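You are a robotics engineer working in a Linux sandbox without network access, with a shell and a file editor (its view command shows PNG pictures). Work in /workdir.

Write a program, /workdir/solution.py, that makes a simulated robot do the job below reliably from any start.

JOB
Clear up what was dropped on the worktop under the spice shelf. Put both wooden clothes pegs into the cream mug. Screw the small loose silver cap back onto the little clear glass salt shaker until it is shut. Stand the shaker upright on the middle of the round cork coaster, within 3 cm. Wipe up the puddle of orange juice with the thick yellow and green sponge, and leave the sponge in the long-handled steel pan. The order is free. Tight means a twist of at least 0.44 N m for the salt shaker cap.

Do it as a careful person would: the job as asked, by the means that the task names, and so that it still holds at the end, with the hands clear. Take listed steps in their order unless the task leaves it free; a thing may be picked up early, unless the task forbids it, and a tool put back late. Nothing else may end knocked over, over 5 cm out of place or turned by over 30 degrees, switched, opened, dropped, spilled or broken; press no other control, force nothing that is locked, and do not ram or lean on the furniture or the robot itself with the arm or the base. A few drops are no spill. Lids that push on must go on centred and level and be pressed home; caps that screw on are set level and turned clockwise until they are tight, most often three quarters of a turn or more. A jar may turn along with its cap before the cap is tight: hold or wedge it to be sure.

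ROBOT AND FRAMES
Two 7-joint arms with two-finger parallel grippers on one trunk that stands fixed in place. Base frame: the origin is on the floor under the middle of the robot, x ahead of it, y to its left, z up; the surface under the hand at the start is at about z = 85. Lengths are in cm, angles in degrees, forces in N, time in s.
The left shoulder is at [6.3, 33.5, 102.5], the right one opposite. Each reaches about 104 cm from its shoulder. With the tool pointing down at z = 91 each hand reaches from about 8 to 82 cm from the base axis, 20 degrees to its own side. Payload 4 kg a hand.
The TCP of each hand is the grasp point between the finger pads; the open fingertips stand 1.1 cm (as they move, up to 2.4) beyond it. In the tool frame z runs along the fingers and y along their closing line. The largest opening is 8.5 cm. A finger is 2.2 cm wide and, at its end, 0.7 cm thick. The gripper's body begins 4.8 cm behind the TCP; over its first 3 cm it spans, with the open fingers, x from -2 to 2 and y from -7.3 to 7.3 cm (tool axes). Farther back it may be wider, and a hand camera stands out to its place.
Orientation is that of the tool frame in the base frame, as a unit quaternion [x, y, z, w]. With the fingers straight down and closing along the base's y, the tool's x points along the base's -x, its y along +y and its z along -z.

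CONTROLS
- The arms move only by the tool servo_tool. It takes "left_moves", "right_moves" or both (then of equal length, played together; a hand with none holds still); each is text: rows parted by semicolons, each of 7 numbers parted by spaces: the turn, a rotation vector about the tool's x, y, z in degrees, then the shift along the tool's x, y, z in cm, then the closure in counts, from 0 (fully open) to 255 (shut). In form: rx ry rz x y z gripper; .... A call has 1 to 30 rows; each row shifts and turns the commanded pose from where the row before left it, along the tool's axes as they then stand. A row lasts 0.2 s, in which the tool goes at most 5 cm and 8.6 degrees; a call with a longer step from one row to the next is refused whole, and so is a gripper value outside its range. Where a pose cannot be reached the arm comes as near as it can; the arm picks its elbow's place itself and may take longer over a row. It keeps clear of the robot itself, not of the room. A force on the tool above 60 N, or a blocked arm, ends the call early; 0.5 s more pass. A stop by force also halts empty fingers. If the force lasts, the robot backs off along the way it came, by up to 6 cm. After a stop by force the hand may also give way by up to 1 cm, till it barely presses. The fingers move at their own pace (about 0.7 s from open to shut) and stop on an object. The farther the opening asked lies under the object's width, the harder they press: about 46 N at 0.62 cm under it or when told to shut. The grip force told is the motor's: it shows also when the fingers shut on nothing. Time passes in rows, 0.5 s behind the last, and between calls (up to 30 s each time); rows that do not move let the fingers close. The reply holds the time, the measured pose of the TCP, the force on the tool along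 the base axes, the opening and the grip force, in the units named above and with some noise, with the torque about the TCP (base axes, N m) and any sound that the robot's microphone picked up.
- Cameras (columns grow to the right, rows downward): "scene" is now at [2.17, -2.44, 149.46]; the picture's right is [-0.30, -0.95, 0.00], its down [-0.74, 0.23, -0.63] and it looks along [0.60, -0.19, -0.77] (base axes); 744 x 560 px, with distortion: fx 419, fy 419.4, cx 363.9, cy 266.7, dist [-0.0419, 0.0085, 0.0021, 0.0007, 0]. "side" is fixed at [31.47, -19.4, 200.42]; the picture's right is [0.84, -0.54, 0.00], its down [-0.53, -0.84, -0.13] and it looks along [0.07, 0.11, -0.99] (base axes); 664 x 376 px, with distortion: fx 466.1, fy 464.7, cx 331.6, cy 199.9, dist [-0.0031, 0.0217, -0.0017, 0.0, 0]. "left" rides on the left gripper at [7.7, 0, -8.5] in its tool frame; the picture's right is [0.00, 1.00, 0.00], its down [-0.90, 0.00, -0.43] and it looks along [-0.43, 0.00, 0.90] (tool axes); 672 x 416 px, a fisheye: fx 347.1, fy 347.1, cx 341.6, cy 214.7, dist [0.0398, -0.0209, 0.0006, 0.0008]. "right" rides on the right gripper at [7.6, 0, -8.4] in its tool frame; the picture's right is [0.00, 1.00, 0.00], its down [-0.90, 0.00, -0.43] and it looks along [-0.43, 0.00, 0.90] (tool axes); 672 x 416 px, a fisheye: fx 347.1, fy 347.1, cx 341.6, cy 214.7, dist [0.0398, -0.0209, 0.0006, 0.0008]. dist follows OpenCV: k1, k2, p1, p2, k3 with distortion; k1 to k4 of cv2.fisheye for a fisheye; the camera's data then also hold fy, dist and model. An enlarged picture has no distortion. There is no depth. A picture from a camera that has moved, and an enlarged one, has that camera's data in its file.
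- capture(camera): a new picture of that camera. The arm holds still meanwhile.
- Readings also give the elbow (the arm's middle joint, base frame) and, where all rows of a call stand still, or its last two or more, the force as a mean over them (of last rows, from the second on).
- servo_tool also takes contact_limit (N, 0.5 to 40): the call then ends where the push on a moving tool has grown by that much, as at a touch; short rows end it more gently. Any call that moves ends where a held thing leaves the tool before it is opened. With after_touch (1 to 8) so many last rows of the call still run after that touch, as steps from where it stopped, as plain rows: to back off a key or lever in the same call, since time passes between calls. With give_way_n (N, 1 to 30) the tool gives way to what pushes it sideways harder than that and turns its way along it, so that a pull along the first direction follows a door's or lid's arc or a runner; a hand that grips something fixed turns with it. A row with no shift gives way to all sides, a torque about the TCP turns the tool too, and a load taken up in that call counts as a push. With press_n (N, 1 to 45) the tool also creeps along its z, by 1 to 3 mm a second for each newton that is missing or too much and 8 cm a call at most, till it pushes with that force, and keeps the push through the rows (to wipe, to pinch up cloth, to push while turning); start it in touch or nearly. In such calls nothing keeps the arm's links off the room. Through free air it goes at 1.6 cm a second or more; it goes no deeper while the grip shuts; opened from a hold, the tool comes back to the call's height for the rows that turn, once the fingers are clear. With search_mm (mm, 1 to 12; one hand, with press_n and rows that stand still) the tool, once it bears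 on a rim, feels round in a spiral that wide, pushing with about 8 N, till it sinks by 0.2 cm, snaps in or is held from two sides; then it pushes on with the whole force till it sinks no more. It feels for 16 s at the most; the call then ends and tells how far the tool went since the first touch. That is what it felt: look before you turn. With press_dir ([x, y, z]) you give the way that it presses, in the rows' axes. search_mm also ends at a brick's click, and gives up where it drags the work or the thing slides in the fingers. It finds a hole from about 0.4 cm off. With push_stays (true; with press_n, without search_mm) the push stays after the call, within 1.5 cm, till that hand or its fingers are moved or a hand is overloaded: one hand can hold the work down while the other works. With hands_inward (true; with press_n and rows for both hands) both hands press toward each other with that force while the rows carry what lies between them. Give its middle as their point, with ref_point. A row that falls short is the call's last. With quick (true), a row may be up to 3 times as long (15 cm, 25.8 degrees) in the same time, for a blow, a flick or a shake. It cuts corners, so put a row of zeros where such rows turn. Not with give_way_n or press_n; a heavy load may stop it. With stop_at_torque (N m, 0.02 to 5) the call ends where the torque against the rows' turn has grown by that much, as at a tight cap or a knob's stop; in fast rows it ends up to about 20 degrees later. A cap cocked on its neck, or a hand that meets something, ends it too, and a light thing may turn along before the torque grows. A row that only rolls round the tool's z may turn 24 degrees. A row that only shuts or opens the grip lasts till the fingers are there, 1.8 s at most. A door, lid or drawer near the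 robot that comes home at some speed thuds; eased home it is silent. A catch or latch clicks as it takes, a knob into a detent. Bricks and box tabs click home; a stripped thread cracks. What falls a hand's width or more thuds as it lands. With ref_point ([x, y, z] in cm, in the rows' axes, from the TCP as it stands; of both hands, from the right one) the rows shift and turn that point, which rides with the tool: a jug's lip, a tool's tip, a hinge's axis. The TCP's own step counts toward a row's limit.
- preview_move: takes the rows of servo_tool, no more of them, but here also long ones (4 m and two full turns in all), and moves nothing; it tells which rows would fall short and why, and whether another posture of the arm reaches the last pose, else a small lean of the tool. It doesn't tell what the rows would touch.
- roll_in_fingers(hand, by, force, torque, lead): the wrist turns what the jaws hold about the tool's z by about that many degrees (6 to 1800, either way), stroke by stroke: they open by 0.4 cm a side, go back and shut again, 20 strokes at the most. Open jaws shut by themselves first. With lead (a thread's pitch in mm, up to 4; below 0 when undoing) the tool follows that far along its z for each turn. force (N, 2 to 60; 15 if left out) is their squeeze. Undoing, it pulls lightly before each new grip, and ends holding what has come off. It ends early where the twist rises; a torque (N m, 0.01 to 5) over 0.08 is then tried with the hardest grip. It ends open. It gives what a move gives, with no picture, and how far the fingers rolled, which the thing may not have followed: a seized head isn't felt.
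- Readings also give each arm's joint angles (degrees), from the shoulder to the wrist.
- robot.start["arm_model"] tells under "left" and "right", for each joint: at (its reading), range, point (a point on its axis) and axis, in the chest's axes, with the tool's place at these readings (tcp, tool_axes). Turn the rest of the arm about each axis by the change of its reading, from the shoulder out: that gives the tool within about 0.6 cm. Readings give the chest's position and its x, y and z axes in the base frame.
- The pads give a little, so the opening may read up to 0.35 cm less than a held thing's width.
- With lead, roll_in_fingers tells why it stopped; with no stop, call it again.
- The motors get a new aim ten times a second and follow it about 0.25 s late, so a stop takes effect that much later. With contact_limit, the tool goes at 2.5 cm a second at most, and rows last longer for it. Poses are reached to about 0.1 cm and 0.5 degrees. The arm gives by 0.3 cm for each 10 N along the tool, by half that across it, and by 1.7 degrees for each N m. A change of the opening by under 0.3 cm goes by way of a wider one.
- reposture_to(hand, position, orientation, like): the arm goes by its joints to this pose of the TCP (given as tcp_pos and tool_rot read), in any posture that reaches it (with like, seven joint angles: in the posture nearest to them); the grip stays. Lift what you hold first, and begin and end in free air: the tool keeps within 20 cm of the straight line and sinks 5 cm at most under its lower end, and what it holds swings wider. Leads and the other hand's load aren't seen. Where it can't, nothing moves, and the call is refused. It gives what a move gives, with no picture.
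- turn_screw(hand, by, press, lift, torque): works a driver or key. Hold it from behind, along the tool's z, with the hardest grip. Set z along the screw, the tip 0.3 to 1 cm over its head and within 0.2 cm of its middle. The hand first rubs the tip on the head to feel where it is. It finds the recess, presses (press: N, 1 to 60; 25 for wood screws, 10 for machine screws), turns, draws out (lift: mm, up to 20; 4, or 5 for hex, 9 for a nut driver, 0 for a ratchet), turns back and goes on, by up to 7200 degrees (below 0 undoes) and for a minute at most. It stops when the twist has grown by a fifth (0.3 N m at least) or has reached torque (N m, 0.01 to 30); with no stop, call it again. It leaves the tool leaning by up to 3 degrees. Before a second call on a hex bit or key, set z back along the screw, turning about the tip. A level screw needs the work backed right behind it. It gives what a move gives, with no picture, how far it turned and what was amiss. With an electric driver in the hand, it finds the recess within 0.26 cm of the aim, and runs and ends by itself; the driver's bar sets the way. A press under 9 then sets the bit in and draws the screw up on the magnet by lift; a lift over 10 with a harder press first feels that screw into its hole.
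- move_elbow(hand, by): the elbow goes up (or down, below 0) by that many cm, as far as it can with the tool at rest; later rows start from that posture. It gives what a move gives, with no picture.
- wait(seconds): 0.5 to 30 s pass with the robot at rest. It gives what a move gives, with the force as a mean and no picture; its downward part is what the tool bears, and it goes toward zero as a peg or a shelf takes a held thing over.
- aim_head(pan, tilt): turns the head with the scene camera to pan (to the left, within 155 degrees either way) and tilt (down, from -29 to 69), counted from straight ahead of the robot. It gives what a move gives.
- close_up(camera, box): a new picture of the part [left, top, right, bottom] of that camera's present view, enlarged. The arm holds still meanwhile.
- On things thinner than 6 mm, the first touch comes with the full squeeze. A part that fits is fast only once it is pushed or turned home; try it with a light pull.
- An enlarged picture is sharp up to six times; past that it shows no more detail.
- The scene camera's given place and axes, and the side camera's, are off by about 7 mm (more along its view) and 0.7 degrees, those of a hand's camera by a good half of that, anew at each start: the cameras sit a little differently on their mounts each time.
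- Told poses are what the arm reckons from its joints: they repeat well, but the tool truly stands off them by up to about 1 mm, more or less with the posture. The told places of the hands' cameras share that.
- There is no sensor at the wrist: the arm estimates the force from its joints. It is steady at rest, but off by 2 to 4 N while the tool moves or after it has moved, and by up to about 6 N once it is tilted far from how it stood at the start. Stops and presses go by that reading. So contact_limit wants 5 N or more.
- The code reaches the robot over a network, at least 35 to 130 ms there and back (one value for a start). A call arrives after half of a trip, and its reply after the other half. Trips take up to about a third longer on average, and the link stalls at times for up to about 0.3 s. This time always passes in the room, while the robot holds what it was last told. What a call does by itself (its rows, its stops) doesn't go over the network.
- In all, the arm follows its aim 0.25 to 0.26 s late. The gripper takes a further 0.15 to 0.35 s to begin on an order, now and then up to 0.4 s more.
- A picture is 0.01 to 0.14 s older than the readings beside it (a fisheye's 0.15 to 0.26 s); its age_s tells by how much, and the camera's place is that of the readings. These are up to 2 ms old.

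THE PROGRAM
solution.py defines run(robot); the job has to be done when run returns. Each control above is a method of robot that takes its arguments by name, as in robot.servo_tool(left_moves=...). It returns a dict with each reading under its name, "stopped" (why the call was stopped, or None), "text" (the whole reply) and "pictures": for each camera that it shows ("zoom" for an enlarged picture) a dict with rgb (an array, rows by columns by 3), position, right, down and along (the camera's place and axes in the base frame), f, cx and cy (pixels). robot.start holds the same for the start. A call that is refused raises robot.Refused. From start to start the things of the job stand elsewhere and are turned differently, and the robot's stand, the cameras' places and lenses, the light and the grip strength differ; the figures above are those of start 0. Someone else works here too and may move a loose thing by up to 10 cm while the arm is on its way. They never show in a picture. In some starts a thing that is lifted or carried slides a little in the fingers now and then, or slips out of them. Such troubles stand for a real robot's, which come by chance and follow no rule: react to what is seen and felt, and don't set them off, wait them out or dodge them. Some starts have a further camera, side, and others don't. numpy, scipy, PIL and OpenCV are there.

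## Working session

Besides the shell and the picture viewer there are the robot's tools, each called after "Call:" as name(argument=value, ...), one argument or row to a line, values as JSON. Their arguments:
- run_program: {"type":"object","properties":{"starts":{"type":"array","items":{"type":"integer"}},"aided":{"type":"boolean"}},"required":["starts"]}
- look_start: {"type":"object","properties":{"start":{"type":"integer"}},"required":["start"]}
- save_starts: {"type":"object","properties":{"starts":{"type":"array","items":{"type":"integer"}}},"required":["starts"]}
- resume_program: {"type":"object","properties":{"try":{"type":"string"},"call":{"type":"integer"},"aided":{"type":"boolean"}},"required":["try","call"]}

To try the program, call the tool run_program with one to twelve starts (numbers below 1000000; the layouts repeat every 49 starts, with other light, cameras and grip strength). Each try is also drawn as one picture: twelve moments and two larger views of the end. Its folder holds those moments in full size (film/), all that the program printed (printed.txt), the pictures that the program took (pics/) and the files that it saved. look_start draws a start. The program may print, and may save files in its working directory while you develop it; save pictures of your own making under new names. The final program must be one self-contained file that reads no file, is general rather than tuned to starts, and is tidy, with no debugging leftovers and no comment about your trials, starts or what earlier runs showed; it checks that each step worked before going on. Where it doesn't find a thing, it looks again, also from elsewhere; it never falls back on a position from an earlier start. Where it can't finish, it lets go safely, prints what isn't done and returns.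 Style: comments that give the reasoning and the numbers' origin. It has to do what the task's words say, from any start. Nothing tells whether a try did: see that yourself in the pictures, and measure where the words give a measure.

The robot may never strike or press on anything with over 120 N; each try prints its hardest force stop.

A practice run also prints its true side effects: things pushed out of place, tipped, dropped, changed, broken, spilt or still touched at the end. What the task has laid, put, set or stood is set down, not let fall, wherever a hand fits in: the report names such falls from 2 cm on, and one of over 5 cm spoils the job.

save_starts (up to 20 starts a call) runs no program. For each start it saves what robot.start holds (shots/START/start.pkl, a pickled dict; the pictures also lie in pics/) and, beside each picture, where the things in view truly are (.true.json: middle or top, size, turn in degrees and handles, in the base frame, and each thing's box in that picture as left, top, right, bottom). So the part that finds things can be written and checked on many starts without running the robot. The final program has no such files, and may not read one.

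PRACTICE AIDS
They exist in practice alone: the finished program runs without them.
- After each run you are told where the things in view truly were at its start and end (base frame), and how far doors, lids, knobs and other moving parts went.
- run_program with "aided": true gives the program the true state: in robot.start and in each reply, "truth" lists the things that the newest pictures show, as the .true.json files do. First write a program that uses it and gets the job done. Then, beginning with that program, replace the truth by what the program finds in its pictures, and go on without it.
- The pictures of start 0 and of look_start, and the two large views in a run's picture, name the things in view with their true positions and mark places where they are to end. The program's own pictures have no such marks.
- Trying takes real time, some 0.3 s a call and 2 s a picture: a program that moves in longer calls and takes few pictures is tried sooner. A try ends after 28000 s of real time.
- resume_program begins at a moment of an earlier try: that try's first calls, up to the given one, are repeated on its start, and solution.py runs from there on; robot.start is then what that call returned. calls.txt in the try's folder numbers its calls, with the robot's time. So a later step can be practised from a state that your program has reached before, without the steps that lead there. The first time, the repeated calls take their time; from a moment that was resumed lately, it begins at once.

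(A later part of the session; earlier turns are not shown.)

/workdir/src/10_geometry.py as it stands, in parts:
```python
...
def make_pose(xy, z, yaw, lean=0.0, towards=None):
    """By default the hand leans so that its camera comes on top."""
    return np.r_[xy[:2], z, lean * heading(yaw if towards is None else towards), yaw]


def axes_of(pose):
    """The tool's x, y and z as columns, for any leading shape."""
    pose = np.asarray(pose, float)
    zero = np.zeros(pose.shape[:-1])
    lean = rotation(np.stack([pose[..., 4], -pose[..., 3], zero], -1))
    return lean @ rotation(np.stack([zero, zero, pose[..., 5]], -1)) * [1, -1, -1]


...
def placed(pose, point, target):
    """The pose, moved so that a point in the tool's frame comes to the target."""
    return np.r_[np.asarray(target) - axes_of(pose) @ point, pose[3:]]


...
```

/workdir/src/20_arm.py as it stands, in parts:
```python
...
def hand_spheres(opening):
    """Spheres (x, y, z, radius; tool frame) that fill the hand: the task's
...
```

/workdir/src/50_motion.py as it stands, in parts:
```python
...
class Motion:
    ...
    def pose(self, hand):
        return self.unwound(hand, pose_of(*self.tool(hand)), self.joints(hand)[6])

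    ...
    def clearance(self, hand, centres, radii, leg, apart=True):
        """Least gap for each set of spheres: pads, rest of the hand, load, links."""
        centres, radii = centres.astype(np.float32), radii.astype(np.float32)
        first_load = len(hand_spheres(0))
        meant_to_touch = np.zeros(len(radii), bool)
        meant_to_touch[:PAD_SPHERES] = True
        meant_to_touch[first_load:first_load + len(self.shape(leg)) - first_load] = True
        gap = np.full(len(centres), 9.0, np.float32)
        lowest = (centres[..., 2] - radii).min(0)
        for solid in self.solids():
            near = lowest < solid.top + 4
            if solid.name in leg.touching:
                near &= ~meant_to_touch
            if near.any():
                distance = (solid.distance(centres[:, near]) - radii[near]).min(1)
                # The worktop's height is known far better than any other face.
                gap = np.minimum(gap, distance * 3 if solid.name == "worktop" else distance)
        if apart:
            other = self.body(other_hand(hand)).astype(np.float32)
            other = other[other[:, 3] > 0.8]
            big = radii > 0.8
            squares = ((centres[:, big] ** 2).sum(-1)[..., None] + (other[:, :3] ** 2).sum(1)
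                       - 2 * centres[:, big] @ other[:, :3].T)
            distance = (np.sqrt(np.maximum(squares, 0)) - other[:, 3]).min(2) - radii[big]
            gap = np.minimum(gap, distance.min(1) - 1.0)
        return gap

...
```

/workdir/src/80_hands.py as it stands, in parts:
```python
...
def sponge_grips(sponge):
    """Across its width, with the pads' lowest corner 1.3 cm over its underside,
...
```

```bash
s=s.replace("ends[:3], ends[2:], joints[best], cost[best])","ends[:3], ends[2:], joints[best], legs[0].opening, cost[best])")
open('/workdir/src/50_motion.py','w').write(s)
s=open('/workdir/src/80_hands.py').read()
s=s.replace("best = total, replace(plan, opening=opening)","best = total, plan")
s=s.replace('''        """The grip that is best together with what is to follow, as (plan, opening).
''','''        """The plan for the grip that is best together with what is to follow.
''')
open('/workdir/src/80_hands.py','w').write(s)
s=open('/workdir/src/70_eyes.py').read()
s+='''
    def has_left(self, name, hand):
        """Whether a thing is seen at a new place.  The hand may hide it at the old one."""
        before = self.things[name]
        self.track(name, [self.look(hand), self.look("scene")], False, anyway=True)
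        return np.linalg.norm(self.things[name].xy - before.xy) > 1.5
'''
s=s.replace("def track(self, name, views, exact):","def track(self, name, views, exact, anyway=False):")
s=s.replace("for view in views if clear or exact else ():","for view in views if clear or exact or anyway else ():")
open('/workdir/src/70_eyes.py','w').write(s)
EOF
cat > src/85_job.py <<'EOF'


# ---------------------------------------------------------------------------
# The job
# ---------------------------------------------------------------------------

MUG_FLOOR = TABLE + 0.7
TIGHT = 0.44                   # N m, from the task
SEATED = TABLE + 7.1 + CAP_GRIP  # the TCP's height when the cap has sunk 0.7 cm over the neck, onto its thread


class Job:
    ATTEMPTS = 5  # for each step

    def __init__(self, robot):
        self.motion = Motion(robot)
        self.eyes = Eyes(self.motion)
        self.hands = Hands(self.motion, self.eyes)
        self.pegs_in_mug = 0
        self.tight = False

    # -- the pegs ----------------------------------------------------------

    def into_mug(self, hold):
        """Ways to lower a peg into the mug: as upright and as deep as the hand allows."""
        mug, load = self.eyes.thing("mug"), hold.load[:, :3]
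        middle, tip = load.mean(0), load[np.argmax(np.linalg.norm(load, axis=1))]
        # The lean that would hang the peg straight down; its sign tells the camera's side.
        upright = -bearing([tip[2] - middle[2], tip[0] - middle[0]])
        rows = []
        for yaw, tilt in itertools.product(TURNS, (0, 15, 30, 45)):
            pose = make_pose(mug.xy, 0, yaw, upright - np.sign(upright) * tilt)
            axes = axes_of(pose)
            for aside, fall in itertools.product((0, -0.8, 0.8), (1.0, 1.8, 3.0, 4.4)):
                place = np.r_[mug.xy + aside * heading(yaw) - (axes @ middle)[:2], MUG_FLOOR + fall + 0.5 - (axes @ tip)[2]]
                rows.append((np.r_[place, pose[3:]], mug.top + 1.8 - MUG_FLOOR - fall, fall + tilt / 30 + abs(aside) / 2))
        poses, rises, costs = options(rows)
        hovers = poses + np.outer(rises, np.r_[UP, 0, 0, 0])
        return poses, hovers, poses + np.outer(0.7 * rises, np.r_[UP, 0, 0, 0]), costs

    def put_peg_away(self, name):
        self.eyes.thing("mug")
        hand = self.hands.pick(name, self.hands.onward(self.into_mug, ()))
        # The second peg may come to rest on the first, a little higher up.
        self.hands.drop(hand, self.into_mug, (), "mug", 3.5)
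        self.pegs_in_mug += 1

    # -- the juice and the sponge ------------------------------------------

    def into_pan(self, hold):
        poses = hold.level(self.eyes.thing("pan").xy, PAN_FLOOR + 0.4, TURNS)
        hovers = shifted(poses, z=8.0)
        return poses, hovers, shifted(poses, z=6.5), np.zeros(len(poses))

    def plan_wipe(self, hand, hold, after=None, earlier=None):
        """A round of two strokes over the wet places, with the sponge's broad side
        ahead.  The sponge's middle goes past the juice's edge where there is room."""
        rounds, costs = [], []
        for turn, (past, cost) in itertools.product(TURNS, ((1.5, 0), (0, 2), (-1.5, 4))):
            frame = np.array([heading(hold.solid.yaw + turn), heading(hold.solid.yaw + turn + 90)])
            spread = self.eyes.juice @ frame.T
            centre, half = (spread.max(0) + spread.min(0)) / 2, np.ptp(spread, axis=0) / 2
            lane, stroke = np.clip(half[0] - 2.5, 0.5, 3.5), max(half[1] + past, 2.0)
            corners = (centre + [(-lane, -stroke), (-lane, stroke), (lane, stroke), (lane, -stroke)]) @ frame
            rounds.append([hold.level(xy, TABLE, np.array([turn]))[0] for xy in corners])
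            costs.append(cost)
        rounds = np.array(rounds).transpose(1, 0, 2)
        above = Leg(shifted(rounds[0], z=4.0), hold.width, hold.load, ("sponge",))
        legs = [Leg(poses, hold.width, hold.load, ("sponge", "worktop"), 0.6) for poses in (*rounds, rounds[0])]
        return self.motion.plan(hand, [above] + legs + [above], favouring(np.array(costs, float), earlier), after)

    def wipe(self, hand):
        """Wipes until the pictures show the place dry, and then it is dry."""
        hold, motion = self.hands.holds[hand], self.motion
        for _ in range(5):
            plan = self.plan_wipe(hand, hold)
            if plan is None:
                raise Trouble("there is no way to wipe the juice")
            plan = self.hands.approach(plan, lambda earlier: self.plan_wipe(hand, hold, earlier=earlier), None)
            # The force reading is off by a few newtons, which shows while the sponge is in the air.
            push = float(np.clip(7 + motion.reading[hand + "_contact_force"][2], 3, 13))
            motion.follow(hand, shifted(plan.poses[1], z=-0.6), 0.5, contact_limit=6)
            for _ in range(3):
                corners = plan.poses[2:-1].copy()
                corners[:, 2] = motion.pose(hand)[2]
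                self.hands.carry(hand, corners, 1.5, press_n=push, press_dir=(-UP @ motion.tool(hand)[1]).tolist())
            self.hands.carry(hand, plan.poses[-1], 1.5)
            self.look_for_juice(hand)
            if not len(self.eyes.juice):
                return
        raise Trouble("the juice is still there after wiping")

    def look_for_juice(self, hand):
        """Takes the sponge aside until the head or the hand's camera sees all of the wiped place."""
        hold, puddle = self.hands.holds[hand], self.eyes.puddle
        here = self.motion.pose(hand)
        poses = [hold.level(puddle + distance * heading(here[5] + angle), TABLE + 6, np.array([here[5] - hold.pose[5]]))[0]
                 for distance in (10, 13) for angle in (180, 135, -135, 90, -90)]
        self.motion.travel(hand, poses, np.tile([0, 1, 1, 3, 3], 2))
        self.hands.keep_hold(hand)
        scene = self.eyes.look("scene")
        self.eyes.find_juice([self.eyes.look(hand), self.eyes.zoom(scene, np.r_[puddle, TABLE], 16)])

    def wipe_up(self):
        def onward(plan, hold):
            wiping = self.plan_wipe(plan.hand, hold, plan) if len(self.eyes.juice) else replace(plan, cost=0)
            return wiping.cost + self.hands.onward(self.into_pan, ())(wiping, hold) if wiping else np.inf

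        if self.eyes.puddle is None:
            raise Trouble("the juice has not been found")
        self.eyes.thing("pan")
        hand = self.hands.pick("sponge", onward)
        if len(self.eyes.juice):
            self.wipe(hand)
        hold = self.hands.holds[hand]
        plan = self.hands.drop(hand, self.into_pan, (), "pan", 2.0)
        sponge = replace(hold.solid, yaw=hold.solid.yaw + plan.poses[1][5] - hold.pose[5])
        self.eyes.things["sponge"] = sponge.at(self.eyes.things["pan"].xy, PAN_FLOOR)

    # -- the shaker --------------------------------------------------------

    def plan_holder(self, hand, xy, costs, apart=True):
        """The hand that holds the shaker comes almost level, with the pads' tips past
        its axis, which keeps that hand's camera out of the upper hand's way."""
        poses = np.array([placed(make_pose(xy, 0, yaw, lean), [0, 0, 1.0], np.r_[xy, TABLE + height])
                          for yaw in TURNS for lean, height in ((75, 3.3), (82, 3.9))])
        beside = () if apart else ("arm",)
        legs = [Leg(shifted(backed(poses, 6.0), z=1.0), 7.0, touching=beside),
                Leg(poses, 7.0, touching=beside + ("shaker",))]
        return self.motion.plan(hand, legs, costs)

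    def plan_capping(self, hand, xy, load, after=None, earlier=None):
        """A plan for the upper hand (wait, seat, turn one stroke, leave), and the holder's."""
        holder, costs = other_hand(hand), np.tile([0.0, 0.5], len(TURNS))
        strokes = np.repeat([90, 60, 40], len(TURNS))
        seats = np.array([make_pose(xy, SEATED - 0.3, yaw) for yaw in np.tile(TURNS, 3)])
        ends = seats - np.outer(strokes, [0, 0, 0, 0, 0, 1])
        touching = ("shaker", "cap")
        legs = [Leg(shifted(seats, z=4.5), 3.6, load, ("cap",)), Leg(seats, 5.0, None, touching),
                Leg(ends, 5.0, None, touching), Leg(shifted(ends, z=3.0), 5.0, None, touching)]
        for _ in range(8):
            holding = self.plan_holder(holder, xy, costs, apart=False)
            if holding is None:
                break
            with self.motion.supposing(holding, 3.9):
                plan = self.motion.plan(hand, legs, favouring((90 - strokes) / 20, earlier), after)
            if plan:
                return replace(plan, cost=plan.cost + holding.cost), holding
            costs[holding.option] = np.inf
        return None, None

    def make_room_for_capping(self):
        """Returns the hand that is to turn the cap.  Under the shelf or between other
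        things two hands can't work; the shaker is then first stood somewhere better."""
        things, room, shaker = self.eyes.things, self.eyes.room, self.eyes.thing("shaker")
        spots = Grid((room.front + 10, room.back - 32), (-25, 16), 5).xy.reshape(-1, 2)
        taken = [part for solid in things.values() if solid is not shaker for part in with_handle(solid)]
        spots = [xy for xy in spots if min(solid.beside(xy) for solid in taken) > 5]
        try:
            for xy in [shaker.xy] + sorted(spots, key=lambda xy: np.linalg.norm(xy - shaker.xy)):
                things["shaker"] = shaker.at(xy, shaker.bottom)
                plans = [plan for plan, _ in (self.plan_capping(hand, xy, NO_LOAD) for hand in HANDS) if plan]
                if plans:
                    break
            else:
                raise NoWay("there is no room to work on the shaker with both hands")
        finally:
            things["shaker"] = shaker
        if xy is not shaker.xy:
            hand = self.hands.pick("shaker", self.hands.onward(partial(Hands.standing, xy, TABLE), ("worktop",)))
            self.hands.stand(hand, xy, TABLE)
            self.eyes.park(hand)
        return [plan.hand for plan in sorted(plans, key=lambda plan: plan.cost)]

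    def close_shaker(self):
        eyes, hands, motion = self.eyes, self.hands, self.motion

        def onward(plan, hold):
            rest, _ = self.plan_capping(plan.hand, eyes.thing("shaker").xy, hold.load, after=plan)
            return rest.cost if rest else np.inf

        uppers = self.make_room_for_capping()
        hand = uppers[0] if eyes.capped else hands.pick("cap", onward, uppers)
        if eyes.capped:
            motion.set_fingers(hand, 5.0)
        holder, holding = other_hand(hand), None

        def replan(earlier=None):
            nonlocal holding
            plan, holding = self.plan_capping(hand, eyes.thing("shaker").xy, motion.load[hand], earlier=earlier)
            return plan

        plan = replan()
        if plan is None:
            raise Trouble("the hands find no way to the shaker")
        plan = hands.approach(plan, replan, "shaker")
        only = np.where(np.arange(2 * len(TURNS)) == holding.option, 0.0, np.inf)
        holding = self.plan_holder(holder, eyes.things["shaker"].xy, only)
        if holding is None:
            raise Trouble("the holding hand finds no way to the shaker")
        motion.set_fingers(holder, 7.0)
        holding = hands.approach(holding, lambda _: self.plan_holder(holder, eyes.things["shaker"].xy, only), "shaker")
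        xy = self.take_hold_of_shaker(holder, holding)
        if np.linalg.norm(xy - plan.poses[1][:2]) > 1.5:
            raise Trouble("the shaker has moved from under the cap")
        wait, seat, end = (np.r_[xy, pose[2:]] for pose in plan.poses[:3])
        hands.carry(hand, wait)
        if eyes.capped:
            hands.feel_to(hand, seat, 0.5)
        else:
            self.seat_cap(hand, seat)
        self.tighten(hand, holder, end[5], seat[5])
        motion.set_fingers(hand, 5.0)
        hands.carry(hand, shifted(motion.pose(hand), z=3.5), 1.5)
        motion.set_fingers(holder, 7.0)
        hands.carry(holder, holding.poses[0], 1.5)
        eyes.park(holder)

    def take_hold_of_shaker(self, hand, plan):
        """Returns where the shaker then stands: the fingers push it onto their middle plane."""
        self.hands.feel_to(hand, plan.poses[1], 0.5)
        low, high = GRIPS["shaker"].held
        if not low < self.motion.set_fingers(hand, 0) < high:
            raise Trouble("the shaker is not between the fingers")
        shaker, (position, axes) = self.eyes.things["shaker"], self.motion.tool(hand)
        shaker.xy = shaker.xy + axes[:2, 1] * ((position[:2] - shaker.xy) @ axes[:2, 1])
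        return shaker.xy

    def seat_cap(self, hand, seat):
        """Lowers the cap onto the neck; if it comes down on the rim, feels for the way in."""
        motion = self.motion
        self.hands.feel_to(hand, shifted(seat, z=-0.3), 2.0, 6)
        print("touch", motion.pose(hand), motion.reading[hand + "_contact_force"])
        if motion.pose(hand)[2] > SEATED + 0.3:
            motion.servo(hand, np.zeros((3, 6)), press_n=10, search_mm=5)
            print("search", motion.pose(hand), motion.reading["text"][-200:])
        self.hands.keep_hold(hand)
        if motion.pose(hand)[2] > SEATED + 0.3:
            self.hands.carry(hand, shifted(motion.pose(hand), z=3.0), 1.0)
            raise Trouble("the cap does not go onto the neck")
        self.hands.forget(hand)
        self.eyes.capped = True
        self.eyes.things["shaker"].top = TABLE + SHUT_HEIGHT

    def twist(self, holder):
        """The clockwise torque on the shaker, as the holding arm feels it.  That arm is
        at rest, so that its reading is steadier than the turning arm's."""
        lever = np.r_[self.motion.pose(holder)[:2] - self.eyes.things["shaker"].xy, 0] / 100
        replies = [self.motion.call("wait", seconds=0.5) for _ in range(2)]
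        return -np.mean([reply[holder + "_wrist_torque"][2] + np.cross(lever, reply[holder + "_contact_force"])[2]
                         for reply in replies])

    def tighten(self, hand, holder, end_yaw, start_yaw):
        """Turns the cap clockwise stroke by stroke, pressing it lightly onto the thread,
        until the twist is a quarter over what the task asks, or the fingers slip above that."""
        motion, turned, most, slipping = self.motion, 0.0, 0.0, 0.0
        start = np.r_[motion.pose(hand)[:2], SEATED - 0.15, 0, 0, start_yaw]
        idle = self.twist(holder)
        while turned < 720:  # three quarters of a turn is usual
            if not GRIPS["cap"].held[0] < motion.set_fingers(hand, 0) < GRIPS["cap"].held[1]:
                raise Trouble("the cap is not between the fingers")
            while (rest := motion.pose(hand)[5] - end_yaw) > 4:
                angle = min(rest, 6.0 if most > 0.3 else 90.0)
                count = int(np.ceil(angle / 6))
                motion.servo(hand, [[0, 0, angle / count, 0, 0, 0]] * count, press_n=5, stop_at_torque=0.45)
                step = max(rest - (motion.pose(hand)[5] - end_yaw), 1.0)
                twist = self.twist(holder) - idle
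                turned, most, slipping = turned + step, max(most, twist), slipping + step * (most > TIGHT)
                print("turn", round(turned), round(twist, 2), motion.pose(hand).round(2), motion.reading[hand + "_wrist_torque"], motion.reading["stopped"])
                if most > 1.25 * TIGHT or slipping > 30:
                    self.tight = True
                    return
            motion.set_fingers(hand, 5.0)
            self.hands.carry(hand, start)
            idle = self.twist(holder)
        raise Trouble("the cap turns without getting tight")

    def stand_shaker(self):
        def ways(hold):
            coaster = self.eyes.thing("coaster")
            return Hands.standing(coaster.xy, coaster.top, hold)

        self.eyes.thing("coaster")
        hand = self.hands.pick("shaker", self.hands.onward(ways, ("worktop", "coaster")))
        shaker = self.hands.holds[hand].solid
        self.hands.drop(hand, ways, ("worktop", "coaster"), "coaster", 1.2)
        coaster = self.eyes.things["coaster"]
        self.eyes.things["shaker"] = shaker.at(coaster.xy, coaster.top)

    # -- the whole ---------------------------------------------------------

    def open_steps(self):
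        """What is still to do, as {words: action}.  Small things go first, to make room."""
        things, steps = self.eyes.things, {}
        pegs = [name for name in things if kind_of(name) == "peg"]
        self.pegs_in_mug = min(self.pegs_in_mug, 2 - len(pegs))
        for name in pegs or ["peg"] * (self.pegs_in_mug < 2):
            steps[f"put the {name} into the mug"] = partial(self.put_peg_away, name)
        if self.eyes.puddle is None or len(self.eyes.juice) or not self.eyes.sponge_in_pan():
            steps["wipe up the juice and leave the sponge in the pan"] = self.wipe_up
        shaker, coaster = things.get("shaker"), things.get("coaster")
        if not self.tight:
            steps["screw the cap onto the shaker"] = self.close_shaker
        elif not (shaker and coaster and np.linalg.norm(shaker.xy - coaster.xy) < 2):
            steps["stand the shaker on the coaster"] = self.stand_shaker
        return steps

    def clear_hands(self):
        """Puts back what the hands hold, and takes them away."""
        for hand in list(self.hands.holds):
            solid = self.hands.holds[hand].solid
            try:
                self.hands.stand(hand, solid.xy, solid.bottom)
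            except Trouble as trouble:
                print(f"Putting the {solid.name} back: {trouble}.")
        for hand in sorted(HANDS, key=lambda hand: -self.motion.pose(hand)[2]):
            if self.motion.reading[hand + "_gripper_force"] > 1.5:
                self.motion.set_fingers(hand, self.motion.opening(hand) + 1.8)
            if self.motion.pose(hand)[2] < TABLE + 11:
                self.motion.follow(hand, shifted(backed(self.motion.pose(hand), 4.0), z=1.5), 0.5, contact_limit=GUARD)

    def run(self):
        """Works the steps off, the one that has failed least first, until a fresh
        survey shows nothing left to do.  Returns what is not done."""
        failures, surveyed, disturbed = Counter(), False, True
        while failures["look"] < self.ATTEMPTS:
            step = "look"
            try:
                if disturbed:
                    self.clear_hands()
                    self.eyes.survey()
                    surveyed, disturbed = True, False
                steps = self.open_steps()
                left = [step for step in steps if failures[step] < self.ATTEMPTS]
                if not left and surveyed:
                    break
                if not left:
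                    disturbed = True
                    continue
                step = min(left, key=lambda step: failures[step])
                print(f"{self.motion.reading['t']:.0f} s: {step}.")
                steps[step]()
                surveyed = False
                step = "look"
                for hand in HANDS:
                    self.eyes.park(hand)
                self.eyes.check()
            except Trouble as trouble:
                print(f"Trouble: {trouble}.")
                failures[step] += 1
                disturbed = not isinstance(trouble, NoWay) or failures[step] % 2 == 0
        return list(self.open_steps())


def run(robot):
    left = Job(robot).run()
    print("Not done: " + "; ".join(left) + "." if left else "All done.")
EOF
cat > tmp/mock.py <<'EOF'
"""Kinematic stand-in for the robot, with the eyes replaced by the saved truth: tests the planning alone."""
from lib import *
os.chdir('/workdir')
def truth(i):
    T={}
    for f in glob.glob(f'shots/{i}/pics/*.true.json'):
        for t in json.load(open(f))['things']:
            if 'centre' in t: T.setdefault(t['name'],{})[tuple(t['centre'])]=t
            elif 'top' in t and t['name']=='coaster': T.setdefault('coaster',{})[0]=dict(centre=t['top'])
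    return {k:list(v.values()) for k,v in T.items()}
class Robot:
    class Refused(Exception): pass
    def __init__(s,i):
        s.start=pickle.load(open(f'shots/{i}/start.pkl','rb')); s.r={k:v for k,v in s.start.items() if k!='pictures'}; s.r['text']=''
        s.arms={h:Arm(s.start['arm_model'][h],s.start['chest position'],s.start['chest axes']) for h in HANDS}; s.turn=0
    def set(s,h,q):
        _,_,R,p=s.arms[h].forward(q[None]); s.r[h+'_joint angles']=q.tolist(); s.r[h+'_tcp_pos']=p[0].tolist(); s.r[h+'_tool_rot']=Rotation.from_matrix(R[0]).as_quat().tolist()
    def servo_tool(s,**a):
        h='left' if 'left_moves' in a else 'right'; rows=np.array([r.split() for r in a[h+'_moves'].split(';')],float); assert len(rows)<=30
        q=np.array(s.r[h+'_joint angles']); p=np.array(s.r[h+'_tcp_pos']); R=Rotation.from_quat(s.r[h+'_tool_rot']).as_matrix()
        for r in rows:
            assert np.linalg.norm(r[3:6])<=5 and np.linalg.norm(r[:3])<=8.6
            p=p+R@r[3:6]; R=R@rotation(r[:3]); q=s.arms[h].follow(q[None],R[None],p[None],3)[0]
            if s.arms[h].slack(q)<0: print('  LIMIT',h,q.round())
            if 'stop_at_torque' in a: s.turn+=r[2]
        s.set(h,q); o=FULL_OPENING*(1-rows[-1,6]/255); f=0
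        if abs(o-s.r[h+'_opening'])>0.05 and s.r[h+'_gripper_force']<1 or o>s.r[h+'_opening']+0.05:
            near=min(s.job.eyes.things.values(),key=lambda t:t.beside(p),default=None)
            if near and near.beside(p)<3 and p[2]<near.top+4 and kind_of(near.name) in GRIPS:
                w={'peg':1.3,'cap':3.64,'shaker':3.88 if p[2]<93 else 3.64,'sponge':3.95}[kind_of(near.name)]
                if o<w: o,f=w,40
            s.r[h+'_opening'],s.r[h+'_gripper_force']=o,f
        for k in HANDS: s.r[k+'_wrist_torque']=[0,0,-0.7*(s.turn>270)]
        if 'press_dir' in a: s.wiped=True
        s.r['t']+=0.2*len(rows)+0.6; s.r['stopped']=None; return dict(s.r)
    def wait(s,seconds): return dict(s.r)
    def reposture_to(s,hand,position,orientation,like): s.set(hand,np.array(like)); return dict(s.r)
def mock(i):
    T=truth(i); r=Robot(i); job=Job(r); r.job=job; E=job.eyes; r.wiped=False
    E.room=Room(min((85,90,100),key=lambda b:abs(b-E.room.back)),min((-49.5,-54.6,-59.7),key=lambda b:abs(b-E.room.side)))
    def put(n,xy,yaw=0): E.things[n]=replace(SHAPES[kind_of(n)],name=n,xy=np.array(xy[:2],float),yaw=yaw)
    def survey():
        for h in HANDS: E.park(h)
        if E.wary:
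            for n,k in(('cap','salt shaker cap'),('coaster','coaster'),('mug','mug'),('pan','milk pan'),('shaker','salt shaker'),('sponge','sponge'),('pad','scouring pad'),('carton','long life milk carton'),('bottle','sunflower oil bottle')):
                if k not in T:
                    d={'coaster':[36,E.room.side+9],'bottle':[E.room.back-7.5,E.room.side+69.7],'carton':[E.room.back-10,E.room.side+38],'cap':[32,1],'pad':[30,14]}[n]; put(n,d); continue
                t=T[k][0]; c=np.array(t['centre'][:2]); yaw=t.get('yaw',0) if n in('mug','pan','pad') else 0
                if n=='mug': c=c-1.9*heading(yaw)
                if n=='pan': c=c-7.3*heading(yaw)
                if n=='sponge':
                    C=np.array(t['corners']); e=max((C[1]-C[0],C[2]-C[1]),key=np.linalg.norm); yaw=bearing(e)
                put(n,c,yaw)
            for k,t in enumerate(T['clothes peg']): put('peg %d'%(k+1),t['centre'],t['yaw'])
            E.puddle=np.array([E.room.back-22.3,E.room.side+54]); E.juice=E.puddle+3.4*heading(np.arange(0,360,10)).T
        E.wary=False
    E.survey=survey; E.check=lambda *a:None; E.has_left=lambda *a:False; E.look=E.zoom=lambda *a:None
    def fj(v): E.juice=np.zeros((0,2))
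    E.find_juice=fj
    H=job.hands; pk,dr=H.pick,H.drop
    def pick(n,*a):
        h=pk(n,*a); p=H.holds[h].pose; log.append('%s %s L%.0f y%.0f'%(n,h[0],np.linalg.norm(p[3:5]),p[5])); return h
    def drop(h,*a):
        hold=H.holds[h]; pl=dr(h,*a); p=pl.poses[1]; z=(hold.load[:,:3]@axes_of(p).T+p[:3])[:,2].min()-hold.load[0,3]
        log[-1]+=' ->L%.0f y%.0f z%.1f'%(np.linalg.norm(p[3:5]),p[5],z); return pl
    tg=job.tighten
    def tighten(h,ho,e,s): log.append('hold y%.0f top %.0f..%.0f'%(job.motion.pose(ho)[5],s,e)); tg(h,ho,e,s)
    H.pick,H.drop,job.tighten=pick,drop,tighten; log=[]
    import builtins; P=builtins.print
    globals()['print']=lambda *a:(log.append('!!'+str(a)) if 'Trouble' in str(a[0]) or 'LIMIT' in str(a[0]) or 'Putting' in str(a[0]) else None)
    t=time.time(); left=job.run(); globals()['print']=P
    print(i,left,'%.0fs/%.0fs'%(r.r['t'],time.time()-t),' | '.join(log),flush=True)
if __name__=='__main__':
    for i in sys.argv[1:]: mock(int(i))
EOF
cd tmp && timeout 500 python3 mock.py 0 1 2
```

```text
13 s: put the peg 1 into the mug.
44 s: put the peg 2 into the mug.
76 s: wipe up the juice and leave the sponge in the pan.
Trouble: no hand has a way to take the sponge.
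76 s: screw the cap onto the shaker.
touch [ 32.4  -10.4   94.05   0.     0.   -90.  ] [0.0, 0.0, 0.0]
turn 40 0.0 [  32.4   -10.4    94.05    0.      0.   -130.  ] [0, 0, np.float64(-0.0)] None
turn 80 0.0 [  32.4  -10.4   94.5    0.     0.  -130. ] [0, 0, np.float64(-0.0)] None
turn 120 0.0 [  32.4  -10.4   94.5    0.     0.  -130. ] [0, 0, np.float64(-0.0)] None
turn 160 0.0 [  32.4  -10.4   94.5    0.     0.  -130. ] [0, 0, np.float64(-0.0)] None
turn 200 0.0 [  32.4  -10.4   94.5    0.     0.  -130. ] [0, 0, np.float64(-0.0)] None
turn 240 0.0 [  32.4  -10.4   94.5    0.     0.  -130. ] [0, 0, np.float64(-0.0)] None
turn 280 0.7 [  32.4  -10.4   94.5    0.     0.  -130. ] [0, 0, np.float64(-0.7)] None
161 s: stand the shaker on the coaster.
190 s: wipe up the juice and leave the sponge in the pan.
Trouble: no hand has a way to take the sponge.
192 s: wipe up the juice and leave the sponge in the pan.
Trouble: no hand has a way to take the sponge.
192 s: wipe up the juice and leave the sponge in the pan.
Trouble: no hand has a way to take the sponge.
194 s: wipe up the juice and leave the sponge in the pan.
Trouble: no hand has a way to take the sponge.
0 ['wipe up the juice and leave the sponge in the pan'] 194s/104s peg 1 r L30 y103 ->L60 y165 z90.1 | peg 2 l L45 y57 ->L30 y135 z88.7 | cap r L0 y-105 | hold y-120 top -90..-130 | shaker l L60 y-105 ->L60 y-105 z85.6
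4 s: put the peg 1 into the mug.
34 s: put the peg 2 into the mug.
67 s: wipe up the juice and leave the sponge in the pan.
Trouble: no hand has a way to take the sponge.
67 s: screw the cap onto the shaker.
touch [ 43.7   10.5   94.05   0.     0.   120.  ] [0.0, 0.0, 0.0]
turn 40 0.0 [43.7  10.5  94.05  0.    0.   80.  ] [0, 0, np.float64(-0.0)] None
turn 80 0.0 [43.7 10.5 94.5  0.   0.  80. ] [0, 0, np.float64(-0.0)] None
turn 120 0.0 [43.7 10.5 94.5  0.   0.  80. ] [0, 0, np.float64(-0.0)] None
turn 160 0.0 [43.7 10.5 94.5  0.   0.  80. ] [0, 0, np.float64(-0.0)] None
turn 200 0.0 [43.7 10.5 94.5  0.   0.  80. ] [0, 0, np.float64(-0.0)] None
turn 240 0.0 [43.7 10.5 94.5  0.   0.  80. ] [0, 0, np.float64(-0.0)] None
turn 280 0.7 [43.7 10.5 94.5  0.   0.  80. ] [0, 0, np.float64(-0.7)] None
151 s: stand the shaker on the coaster.
180 s: wipe up the juice and leave the sponge in the pan.
Trouble: no hand has a way to take the sponge.
182 s: wipe up the juice and leave the sponge in the pan.
Trouble: no hand has a way to take the sponge.
182 s: wipe up the juice and leave the sponge in the pan.
Trouble: no hand has a way to take the sponge.
184 s: wipe up the juice and leave the sponge in the pan.
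Trouble: no hand has a way to take the sponge.
1 ['wipe up the juice and leave the sponge in the pan'] 184s/72s peg 1 r L30 y-43 ->L60 y-120 z90.1 | peg 2 l L45 y-119 ->L30 y-150 z88.7 | cap l L0 y15 | hold y105 top 120..80 | shaker r L40 y45 ->L40 y-75 z85.6
12 s: put the peg 1 into the mug.
42 s: put the peg 2 into the mug.
73 s: wipe up the juice and leave the sponge in the pan.
Trouble: no hand has a way to take the sponge.
73 s: screw the cap onto the shaker.
touch [  32.2    -3.8    94.05    0.     -0.   -210.  ] [0.0, 0.0, 0.0]
turn 40 0.0 [  32.2    -3.8    94.05    0.     -0.   -250.  ] [0, 0, np.float64(-0.0)] None
turn 80 0.0 [  32.2   -3.8   94.5    0.    -0.  -250. ] [0, 0, np.float64(-0.0)] None
turn 120 0.0 [  32.2   -3.8   94.5    0.    -0.  -250. ] [0, 0, np.float64(-0.0)] None
turn 160 0.0 [  32.2   -3.8   94.5    0.    -0.  -250. ] [0, 0, np.float64(-0.0)] None
turn 200 0.0 [  32.2   -3.8   94.5    0.    -0.  -250. ] [0, 0, np.float64(-0.0)] None
turn 240 0.0 [  32.2   -3.8   94.5    0.    -0.  -250. ] [0, 0, np.float64(-0.0)] None
turn 280 0.7 [  32.2   -3.8   94.5    0.    -0.  -250. ] [0, 0, np.float64(-0.7)] None
165 s: stand the shaker on the coaster.
195 s: wipe up the juice and leave the sponge in the pan.
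Trouble: no hand has a way to take the sponge.
197 s: wipe up the juice and leave the sponge in the pan.
Trouble: no hand has a way to take the sponge.
197 s: wipe up the juice and leave the sponge in the pan.
Trouble: no hand has a way to take the sponge.
199 s: wipe up the juice and leave the sponge in the pan.
Trouble: no hand has a way to take the sponge.
2 ['wipe up the juice and leave the sponge in the pan'] 199s/105s peg 1 l L30 y-35 ->L60 y-120 z90.1 | peg 2 r L30 y-14 ->L60 y-120 z90.1 | cap l L0 y-75 | hold y120 top -210..-250 | shaker l L60 y-120 ->L60 y-90 z85.6
```

```bash
cd /workdir/tmp && cat > t19.py <<'EOF'
from lib import *
def world(pose,o):
    s=hand_spheres(o); return np.c_[pose[:3]+s[:,:3]@axes_of(pose).T,s[:,3]],s
for lean,h in((75,3.3),(82,3.9),(82,3.4)):
    hp=placed(make_pose([0,0],0,0,lean),[0,0,1.0],[0,0,85+h]); H,hs=world(hp,3.9); out=[]
    for yaw in range(0,181,15):
        T,ts=world(make_pose([0,0],94.35,yaw),5.0)
        d=np.linalg.norm(H[:,None,:3]-T[None,:,:3],axis=2)-H[:,None,3]-T[None,:,3]
        i,j=np.unravel_index(d.argmin(),d.shape); out.append('%d: %.1f %s'%(yaw,d.min(),ts[j].round(1) if yaw in(45,60) else ''))
    print(lean,h,' | '.join(out))
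EOF
python3 t19.py
```

```text
75 3.3 0: 1.9  | 15: 1.4  | 30: 1.3  | 45: 1.4 [-0.7 -2.9  1.7  0.4] | 60: 0.2 [-0.8 -5.  -3.   0.8] | 75: -0.6  | 90: -0.8  | 105: -0.6  | 120: 0.2  | 135: 1.4  | 150: 1.3  | 165: 0.9  | 180: 0.5 
82 3.9 0: 1.8  | 15: 1.3  | 30: 1.1  | 45: 1.2 [-0.7 -2.9  1.7  0.4] | 60: 1.1 [ 0.7 -2.9  1.7  0.4] | 75: 0.4  | 90: 0.4  | 105: 0.4  | 120: 1.1  | 135: 1.2  | 150: 1.1  | 165: 1.3  | 180: 0.8 
82 3.4 0: 2.2  | 15: 1.8  | 30: 1.6  | 45: 1.6 [-0.7 -2.9  1.7  0.4] | 60: 1.1 [-0.8 -5.  -3.   0.8] | 75: 0.4  | 90: 0.5  | 105: 0.4  | 120: 1.1  | 135: 1.6  | 150: 1.6  | 165: 1.7  | 180: 1.3 
```

```bash
cd /workdir && python3 - <<'EOF'
s=open('/workdir/src/50_motion.py').read()
s=s.replace('''            distance = (np.sqrt(np.maximum(squares, 0)) - other[:, 3]).min(2) - radii[big]
            gap = np.minimum(gap, distance.min(1) - 1.0)
''','''            # The thick links are modelled more roughly than the fingers, and get more room.
            distance = (np.sqrt(np.maximum(squares, 0)) - 1.1 * other[:, 3]).min(2) - 1.1 * radii[big]
            gap = np.minimum(gap, distance.min(1) - 0.2)
''')
open('/workdir/src/50_motion.py','w').write(s)
s=open('/workdir/src/85_job.py').read()
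s=s.replace("((75, 3.3), (82, 3.9))","((75, 3.3), (80, 3.7))")
s=s.replace("fall + tilt / 30 + abs(aside) / 2","2 * fall + tilt / 30 + abs(aside) / 2")
open('/workdir/src/85_job.py','w').write(s)
EOF
cd tmp && cat > t20.py <<'EOF'
from lib import *
sp=replace(SHAPES['sponge'],xy=np.zeros(2))
for pose,hover,c in list(sponge_grips(sp))[:8:2]:
    for o in(8.2,4.5):
        s=hand_spheres(o); W=pose[:3]+s[:,:3]@axes_of(pose).T; d=sp.distance(W)-s[:,3]
        print(pose,o,d[16:].min(),s[16+d[16:].argmin()], (W[:,2]-s[:,3]).min())
EOF
python3 t20.py
```

```text
[ 0.    0.   88.58  0.    0.    0.  ] 8.2 2.2109244746278724 [-0.5  -5.   -1.66  0.65] 87.32570008787329
[ 0.    0.   88.58  0.    0.    0.  ] 4.5 0.4434728654433834 [-0.5  -3.15 -0.7   0.65] 86.36313568284909
[-0.29  0.   88.69 15.    0.    0.  ] 8.2 2.1548706588628277 [-0.5  -5.   -1.66  0.65] 87.27996666998618
[-0.29  0.   88.69 15.    0.    0.  ] 4.5 0.39757394221033404 [-0.5  -3.15 -0.7   0.65] 86.35020085170675
[-0.62  0.   88.63 30.    0.    0.  ] 8.2 1.9219518745607314 [-0.5  -5.   -1.66  0.65] 87.13201300235164
[-0.62  0.   88.63 30.    0.    0.  ] 4.5 0.14770123059718887 [-0.5  -3.15 -0.7   0.65] 86.29840777482204
[-0.93  0.   88.39 45.    0.    0.  ] 8.2 1.59249750768946 [-0.5  -5.   -1.66  0.65] 86.8851070481718
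[-0.93  0.   88.39 45.    0.    0.  ] 4.5 -0.28417396465636946 [-0.5  -3.15 -0.7   0.65] 86.2044712300504
```

```bash
cd /workdir && tail -12 runs/010_start0/printed.txt | cut -c1-250; sed -n '/^def run/,$p' runs/010_start0/solution.py | tail -25 | cut -c1-200; ls runs/010_start0/pics runs/010_start0/film
```

```text
go right 4 t 65.0 real 3.2 at [ 34.85 -21.17  97.71] err [-0.05 -0.07 -0.29] [ 0.4  0.2 -0. ] q [-37.6, 18.8, -74.8, 112.9, 20.4, 63.7, 120.1] F [-1.4, -2.4, -1.4] T [0.33, -0.34, 0.06] o 3.88 5.6  
    [{'centre': [34.8, -21.2, 94.9], 'top_z': 96.8}]
go right 4 t 66.5 real 3.1 at [ 45.08 -21.06 101.02] err [ 0.08 -0.06  0.02] [-0.   0.2  0.1] q [-33.3, 24.4, -72.8, 102.1, 32.2, 65.4, 131.2] F [-1.4, -1.4, -0.9] T [-0.02, -0.43, 0.04] o 3.88 5.7  
go right 5 t 68.1 real 3.8 at [ 57.5  -23.51 100.11] err [0.   0.09 0.11] [ 0.2 -0.   0.3] q [-28.0, 32.1, -63.7, 94.7, 45.3, 57.9, 132.1] F [-3.4, -2.8, -1.5] T [0.34, -0.61, 0.21] o 3.88 5.7  
    [{'centre': [60.8, -30.9, 89.9], 'yaw': -73.0, 'tilt': 0, 'foot_top_z': [85.0, 94.8]}]
go right 3 t 69.4 real 2.8 at [ 58.9  -23.63  94.05] err [ 0.   -0.03  0.05] [-0.1 -0.3 -0.1] q [-18.1, 47.9, -58.3, 75.1, 40.5, 78.0, 140.8] F [-0.8, -0.8, 0.4] T [-0.03, -0.08, 0.16] o 3.88 6.2  
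go right 24 t 73.6 real 10.8 at [ 58.97 -23.62  89.64] err [ 0.07 -0.02  2.64] [-0.1 -0.1 -0.1] q [-18.3, 51.3, -57.6, 78.6, 43.5, 73.3, 138.4] F [-1.1, -3.1, 2.0] T [0.38, -0.16, -0.07] o 3.92 6.4 stopped in row 18 (right hand): the force on the too
    [{'centre': [58.9, -23.7, 87.2], 'top_z': 88.8}]
grip right 60 t 74.8 o 6.52 0.1 F [-1.1, -2.3, -0.5] [58.95, -23.64, 89.54] 
    [{'centre': [58.9, -23.6, 87.1], 'top_z': 88.7}]
go right 2 t 75.8 real 2.9 at [ 58.87 -23.62  95.01] err [-0.03 -0.02  0.01] [-0.1 -0.1 -0.1] q [-18.3, 47.8, -59.3, 74.0, 40.5, 79.7, 141.0] F [0.2, -2.4, -0.4] T [0.21, -0.16, -0.06] o 6.52 0.0  
go right 3 t 77.0 real 4.0 at [ 54.95 -23.68 102.  ] err [-0.05 -0.08  0.  ] [-0.2 -0.   0.1] q [-31.3, 28.1, -66.7, 96.7, 42.2, 59.0, 132.9] F [-0.8, -0.8, -2.1] T [-0.04, -0.19, 0.12] o 6.52 0.1  
    b.go('right',orient(-14),[38,-18,106],g=0)
    b.go('left',orient(103),[27,10,105],g=140)
    b.go('left',orient(103),[26.3,8.9,87.6],step=2)
    b.grip('left',255)
    b.go('left',orient(103),[26.3,8.9,100])
    b.go('left',orient(103,0),[45,20,104])
    b.go('left',orient(20,30),M+[-1,-.4,99])
    b.grip('left',170)
    b.go('left',orient(20,30),M+[-1,-.4,104])
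    b.zoom('left',M+[0,0,92],7); T(b,'clothes peg','left')
    b.go('left',orient(20,0),[36,30,110],g=0)
    b.go('right',orient(-14),[34.9,-21.1,98],step=2)
    b.go('right',orient(-14),[34.9,-21.1,88.6],step=2)
    for g in (95,115,135): b.grip('right',g)
    b.go('right',None,[34.9,-21.1,98])
    b.zoom('right',[34.9,-21.1,96],9); T(b,'sponge','right')
    b.go('right',orient(0,10),[45,-21,101])
    b.go('right',orient(0,20),[57.5,-23.6,100])
    b.zoom('right',[58.9,-23.6,92],12); T(b,'milk pan','right')
    b.go('right',orient(0,0),[58.9,-23.6,94])
    b.go('right',orient(0,0),[58.9,-23.6,87],step=0.3,contact_limit=5); T(b,'sponge','right')
    b.grip('right',60);T(b,'sponge','right')
    b.go('right',orient(0,0),[58.9,-23.6,95])
    b.go('right',orient(0,20),[55,-23.6,102])
    b.zoom('right',[58.9,-23.6,90],12)
runs/010_start0/film:
00_0s.png
01_7s.png
02_12s.png
03_26s.png
04_31s.png
05_38s.png
06_43s.png
07_49s.png
08_54s.png
09_65s.png
10_74s.png
11_77s.png

runs/010_start0/pics:
000_left.json
000_left.png
000_right.json
000_right.png
000_scene.json
000_scene.png
000_side.json
000_side.png
007_right.json
007_right.png
009_zoom.json
009_zoom.png
012_right.json
012_right.png
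013_zoom.json
013_zoom.png
019_right.json
019_right.png
022_right.json
022_right.png
024_right.json
024_right.png
026_right.json
026_right.png
029_right.json
029_right.png
030_zoom.json
030_zoom.png
031_right.json
031_right.png
034_right.json
034_right.png
035_zoom.json
035_zoom.png
036_right.json
036_right.png
050_left.json
050_left.png
051_zoom.json
051_zoom.png
052_left.json
052_left.png
062_right.json
062_right.png
063_zoom.json
063_zoom.png
064_right.json
064_right.png
067_right.json
067_right.png
068_zoom.json
068_zoom.png
069_right.json
069_right.png
073_right.json
073_right.png
075_right.json
075_right.png
078_right.json
078_right.png
079_zoom.json
079_zoom.png
```

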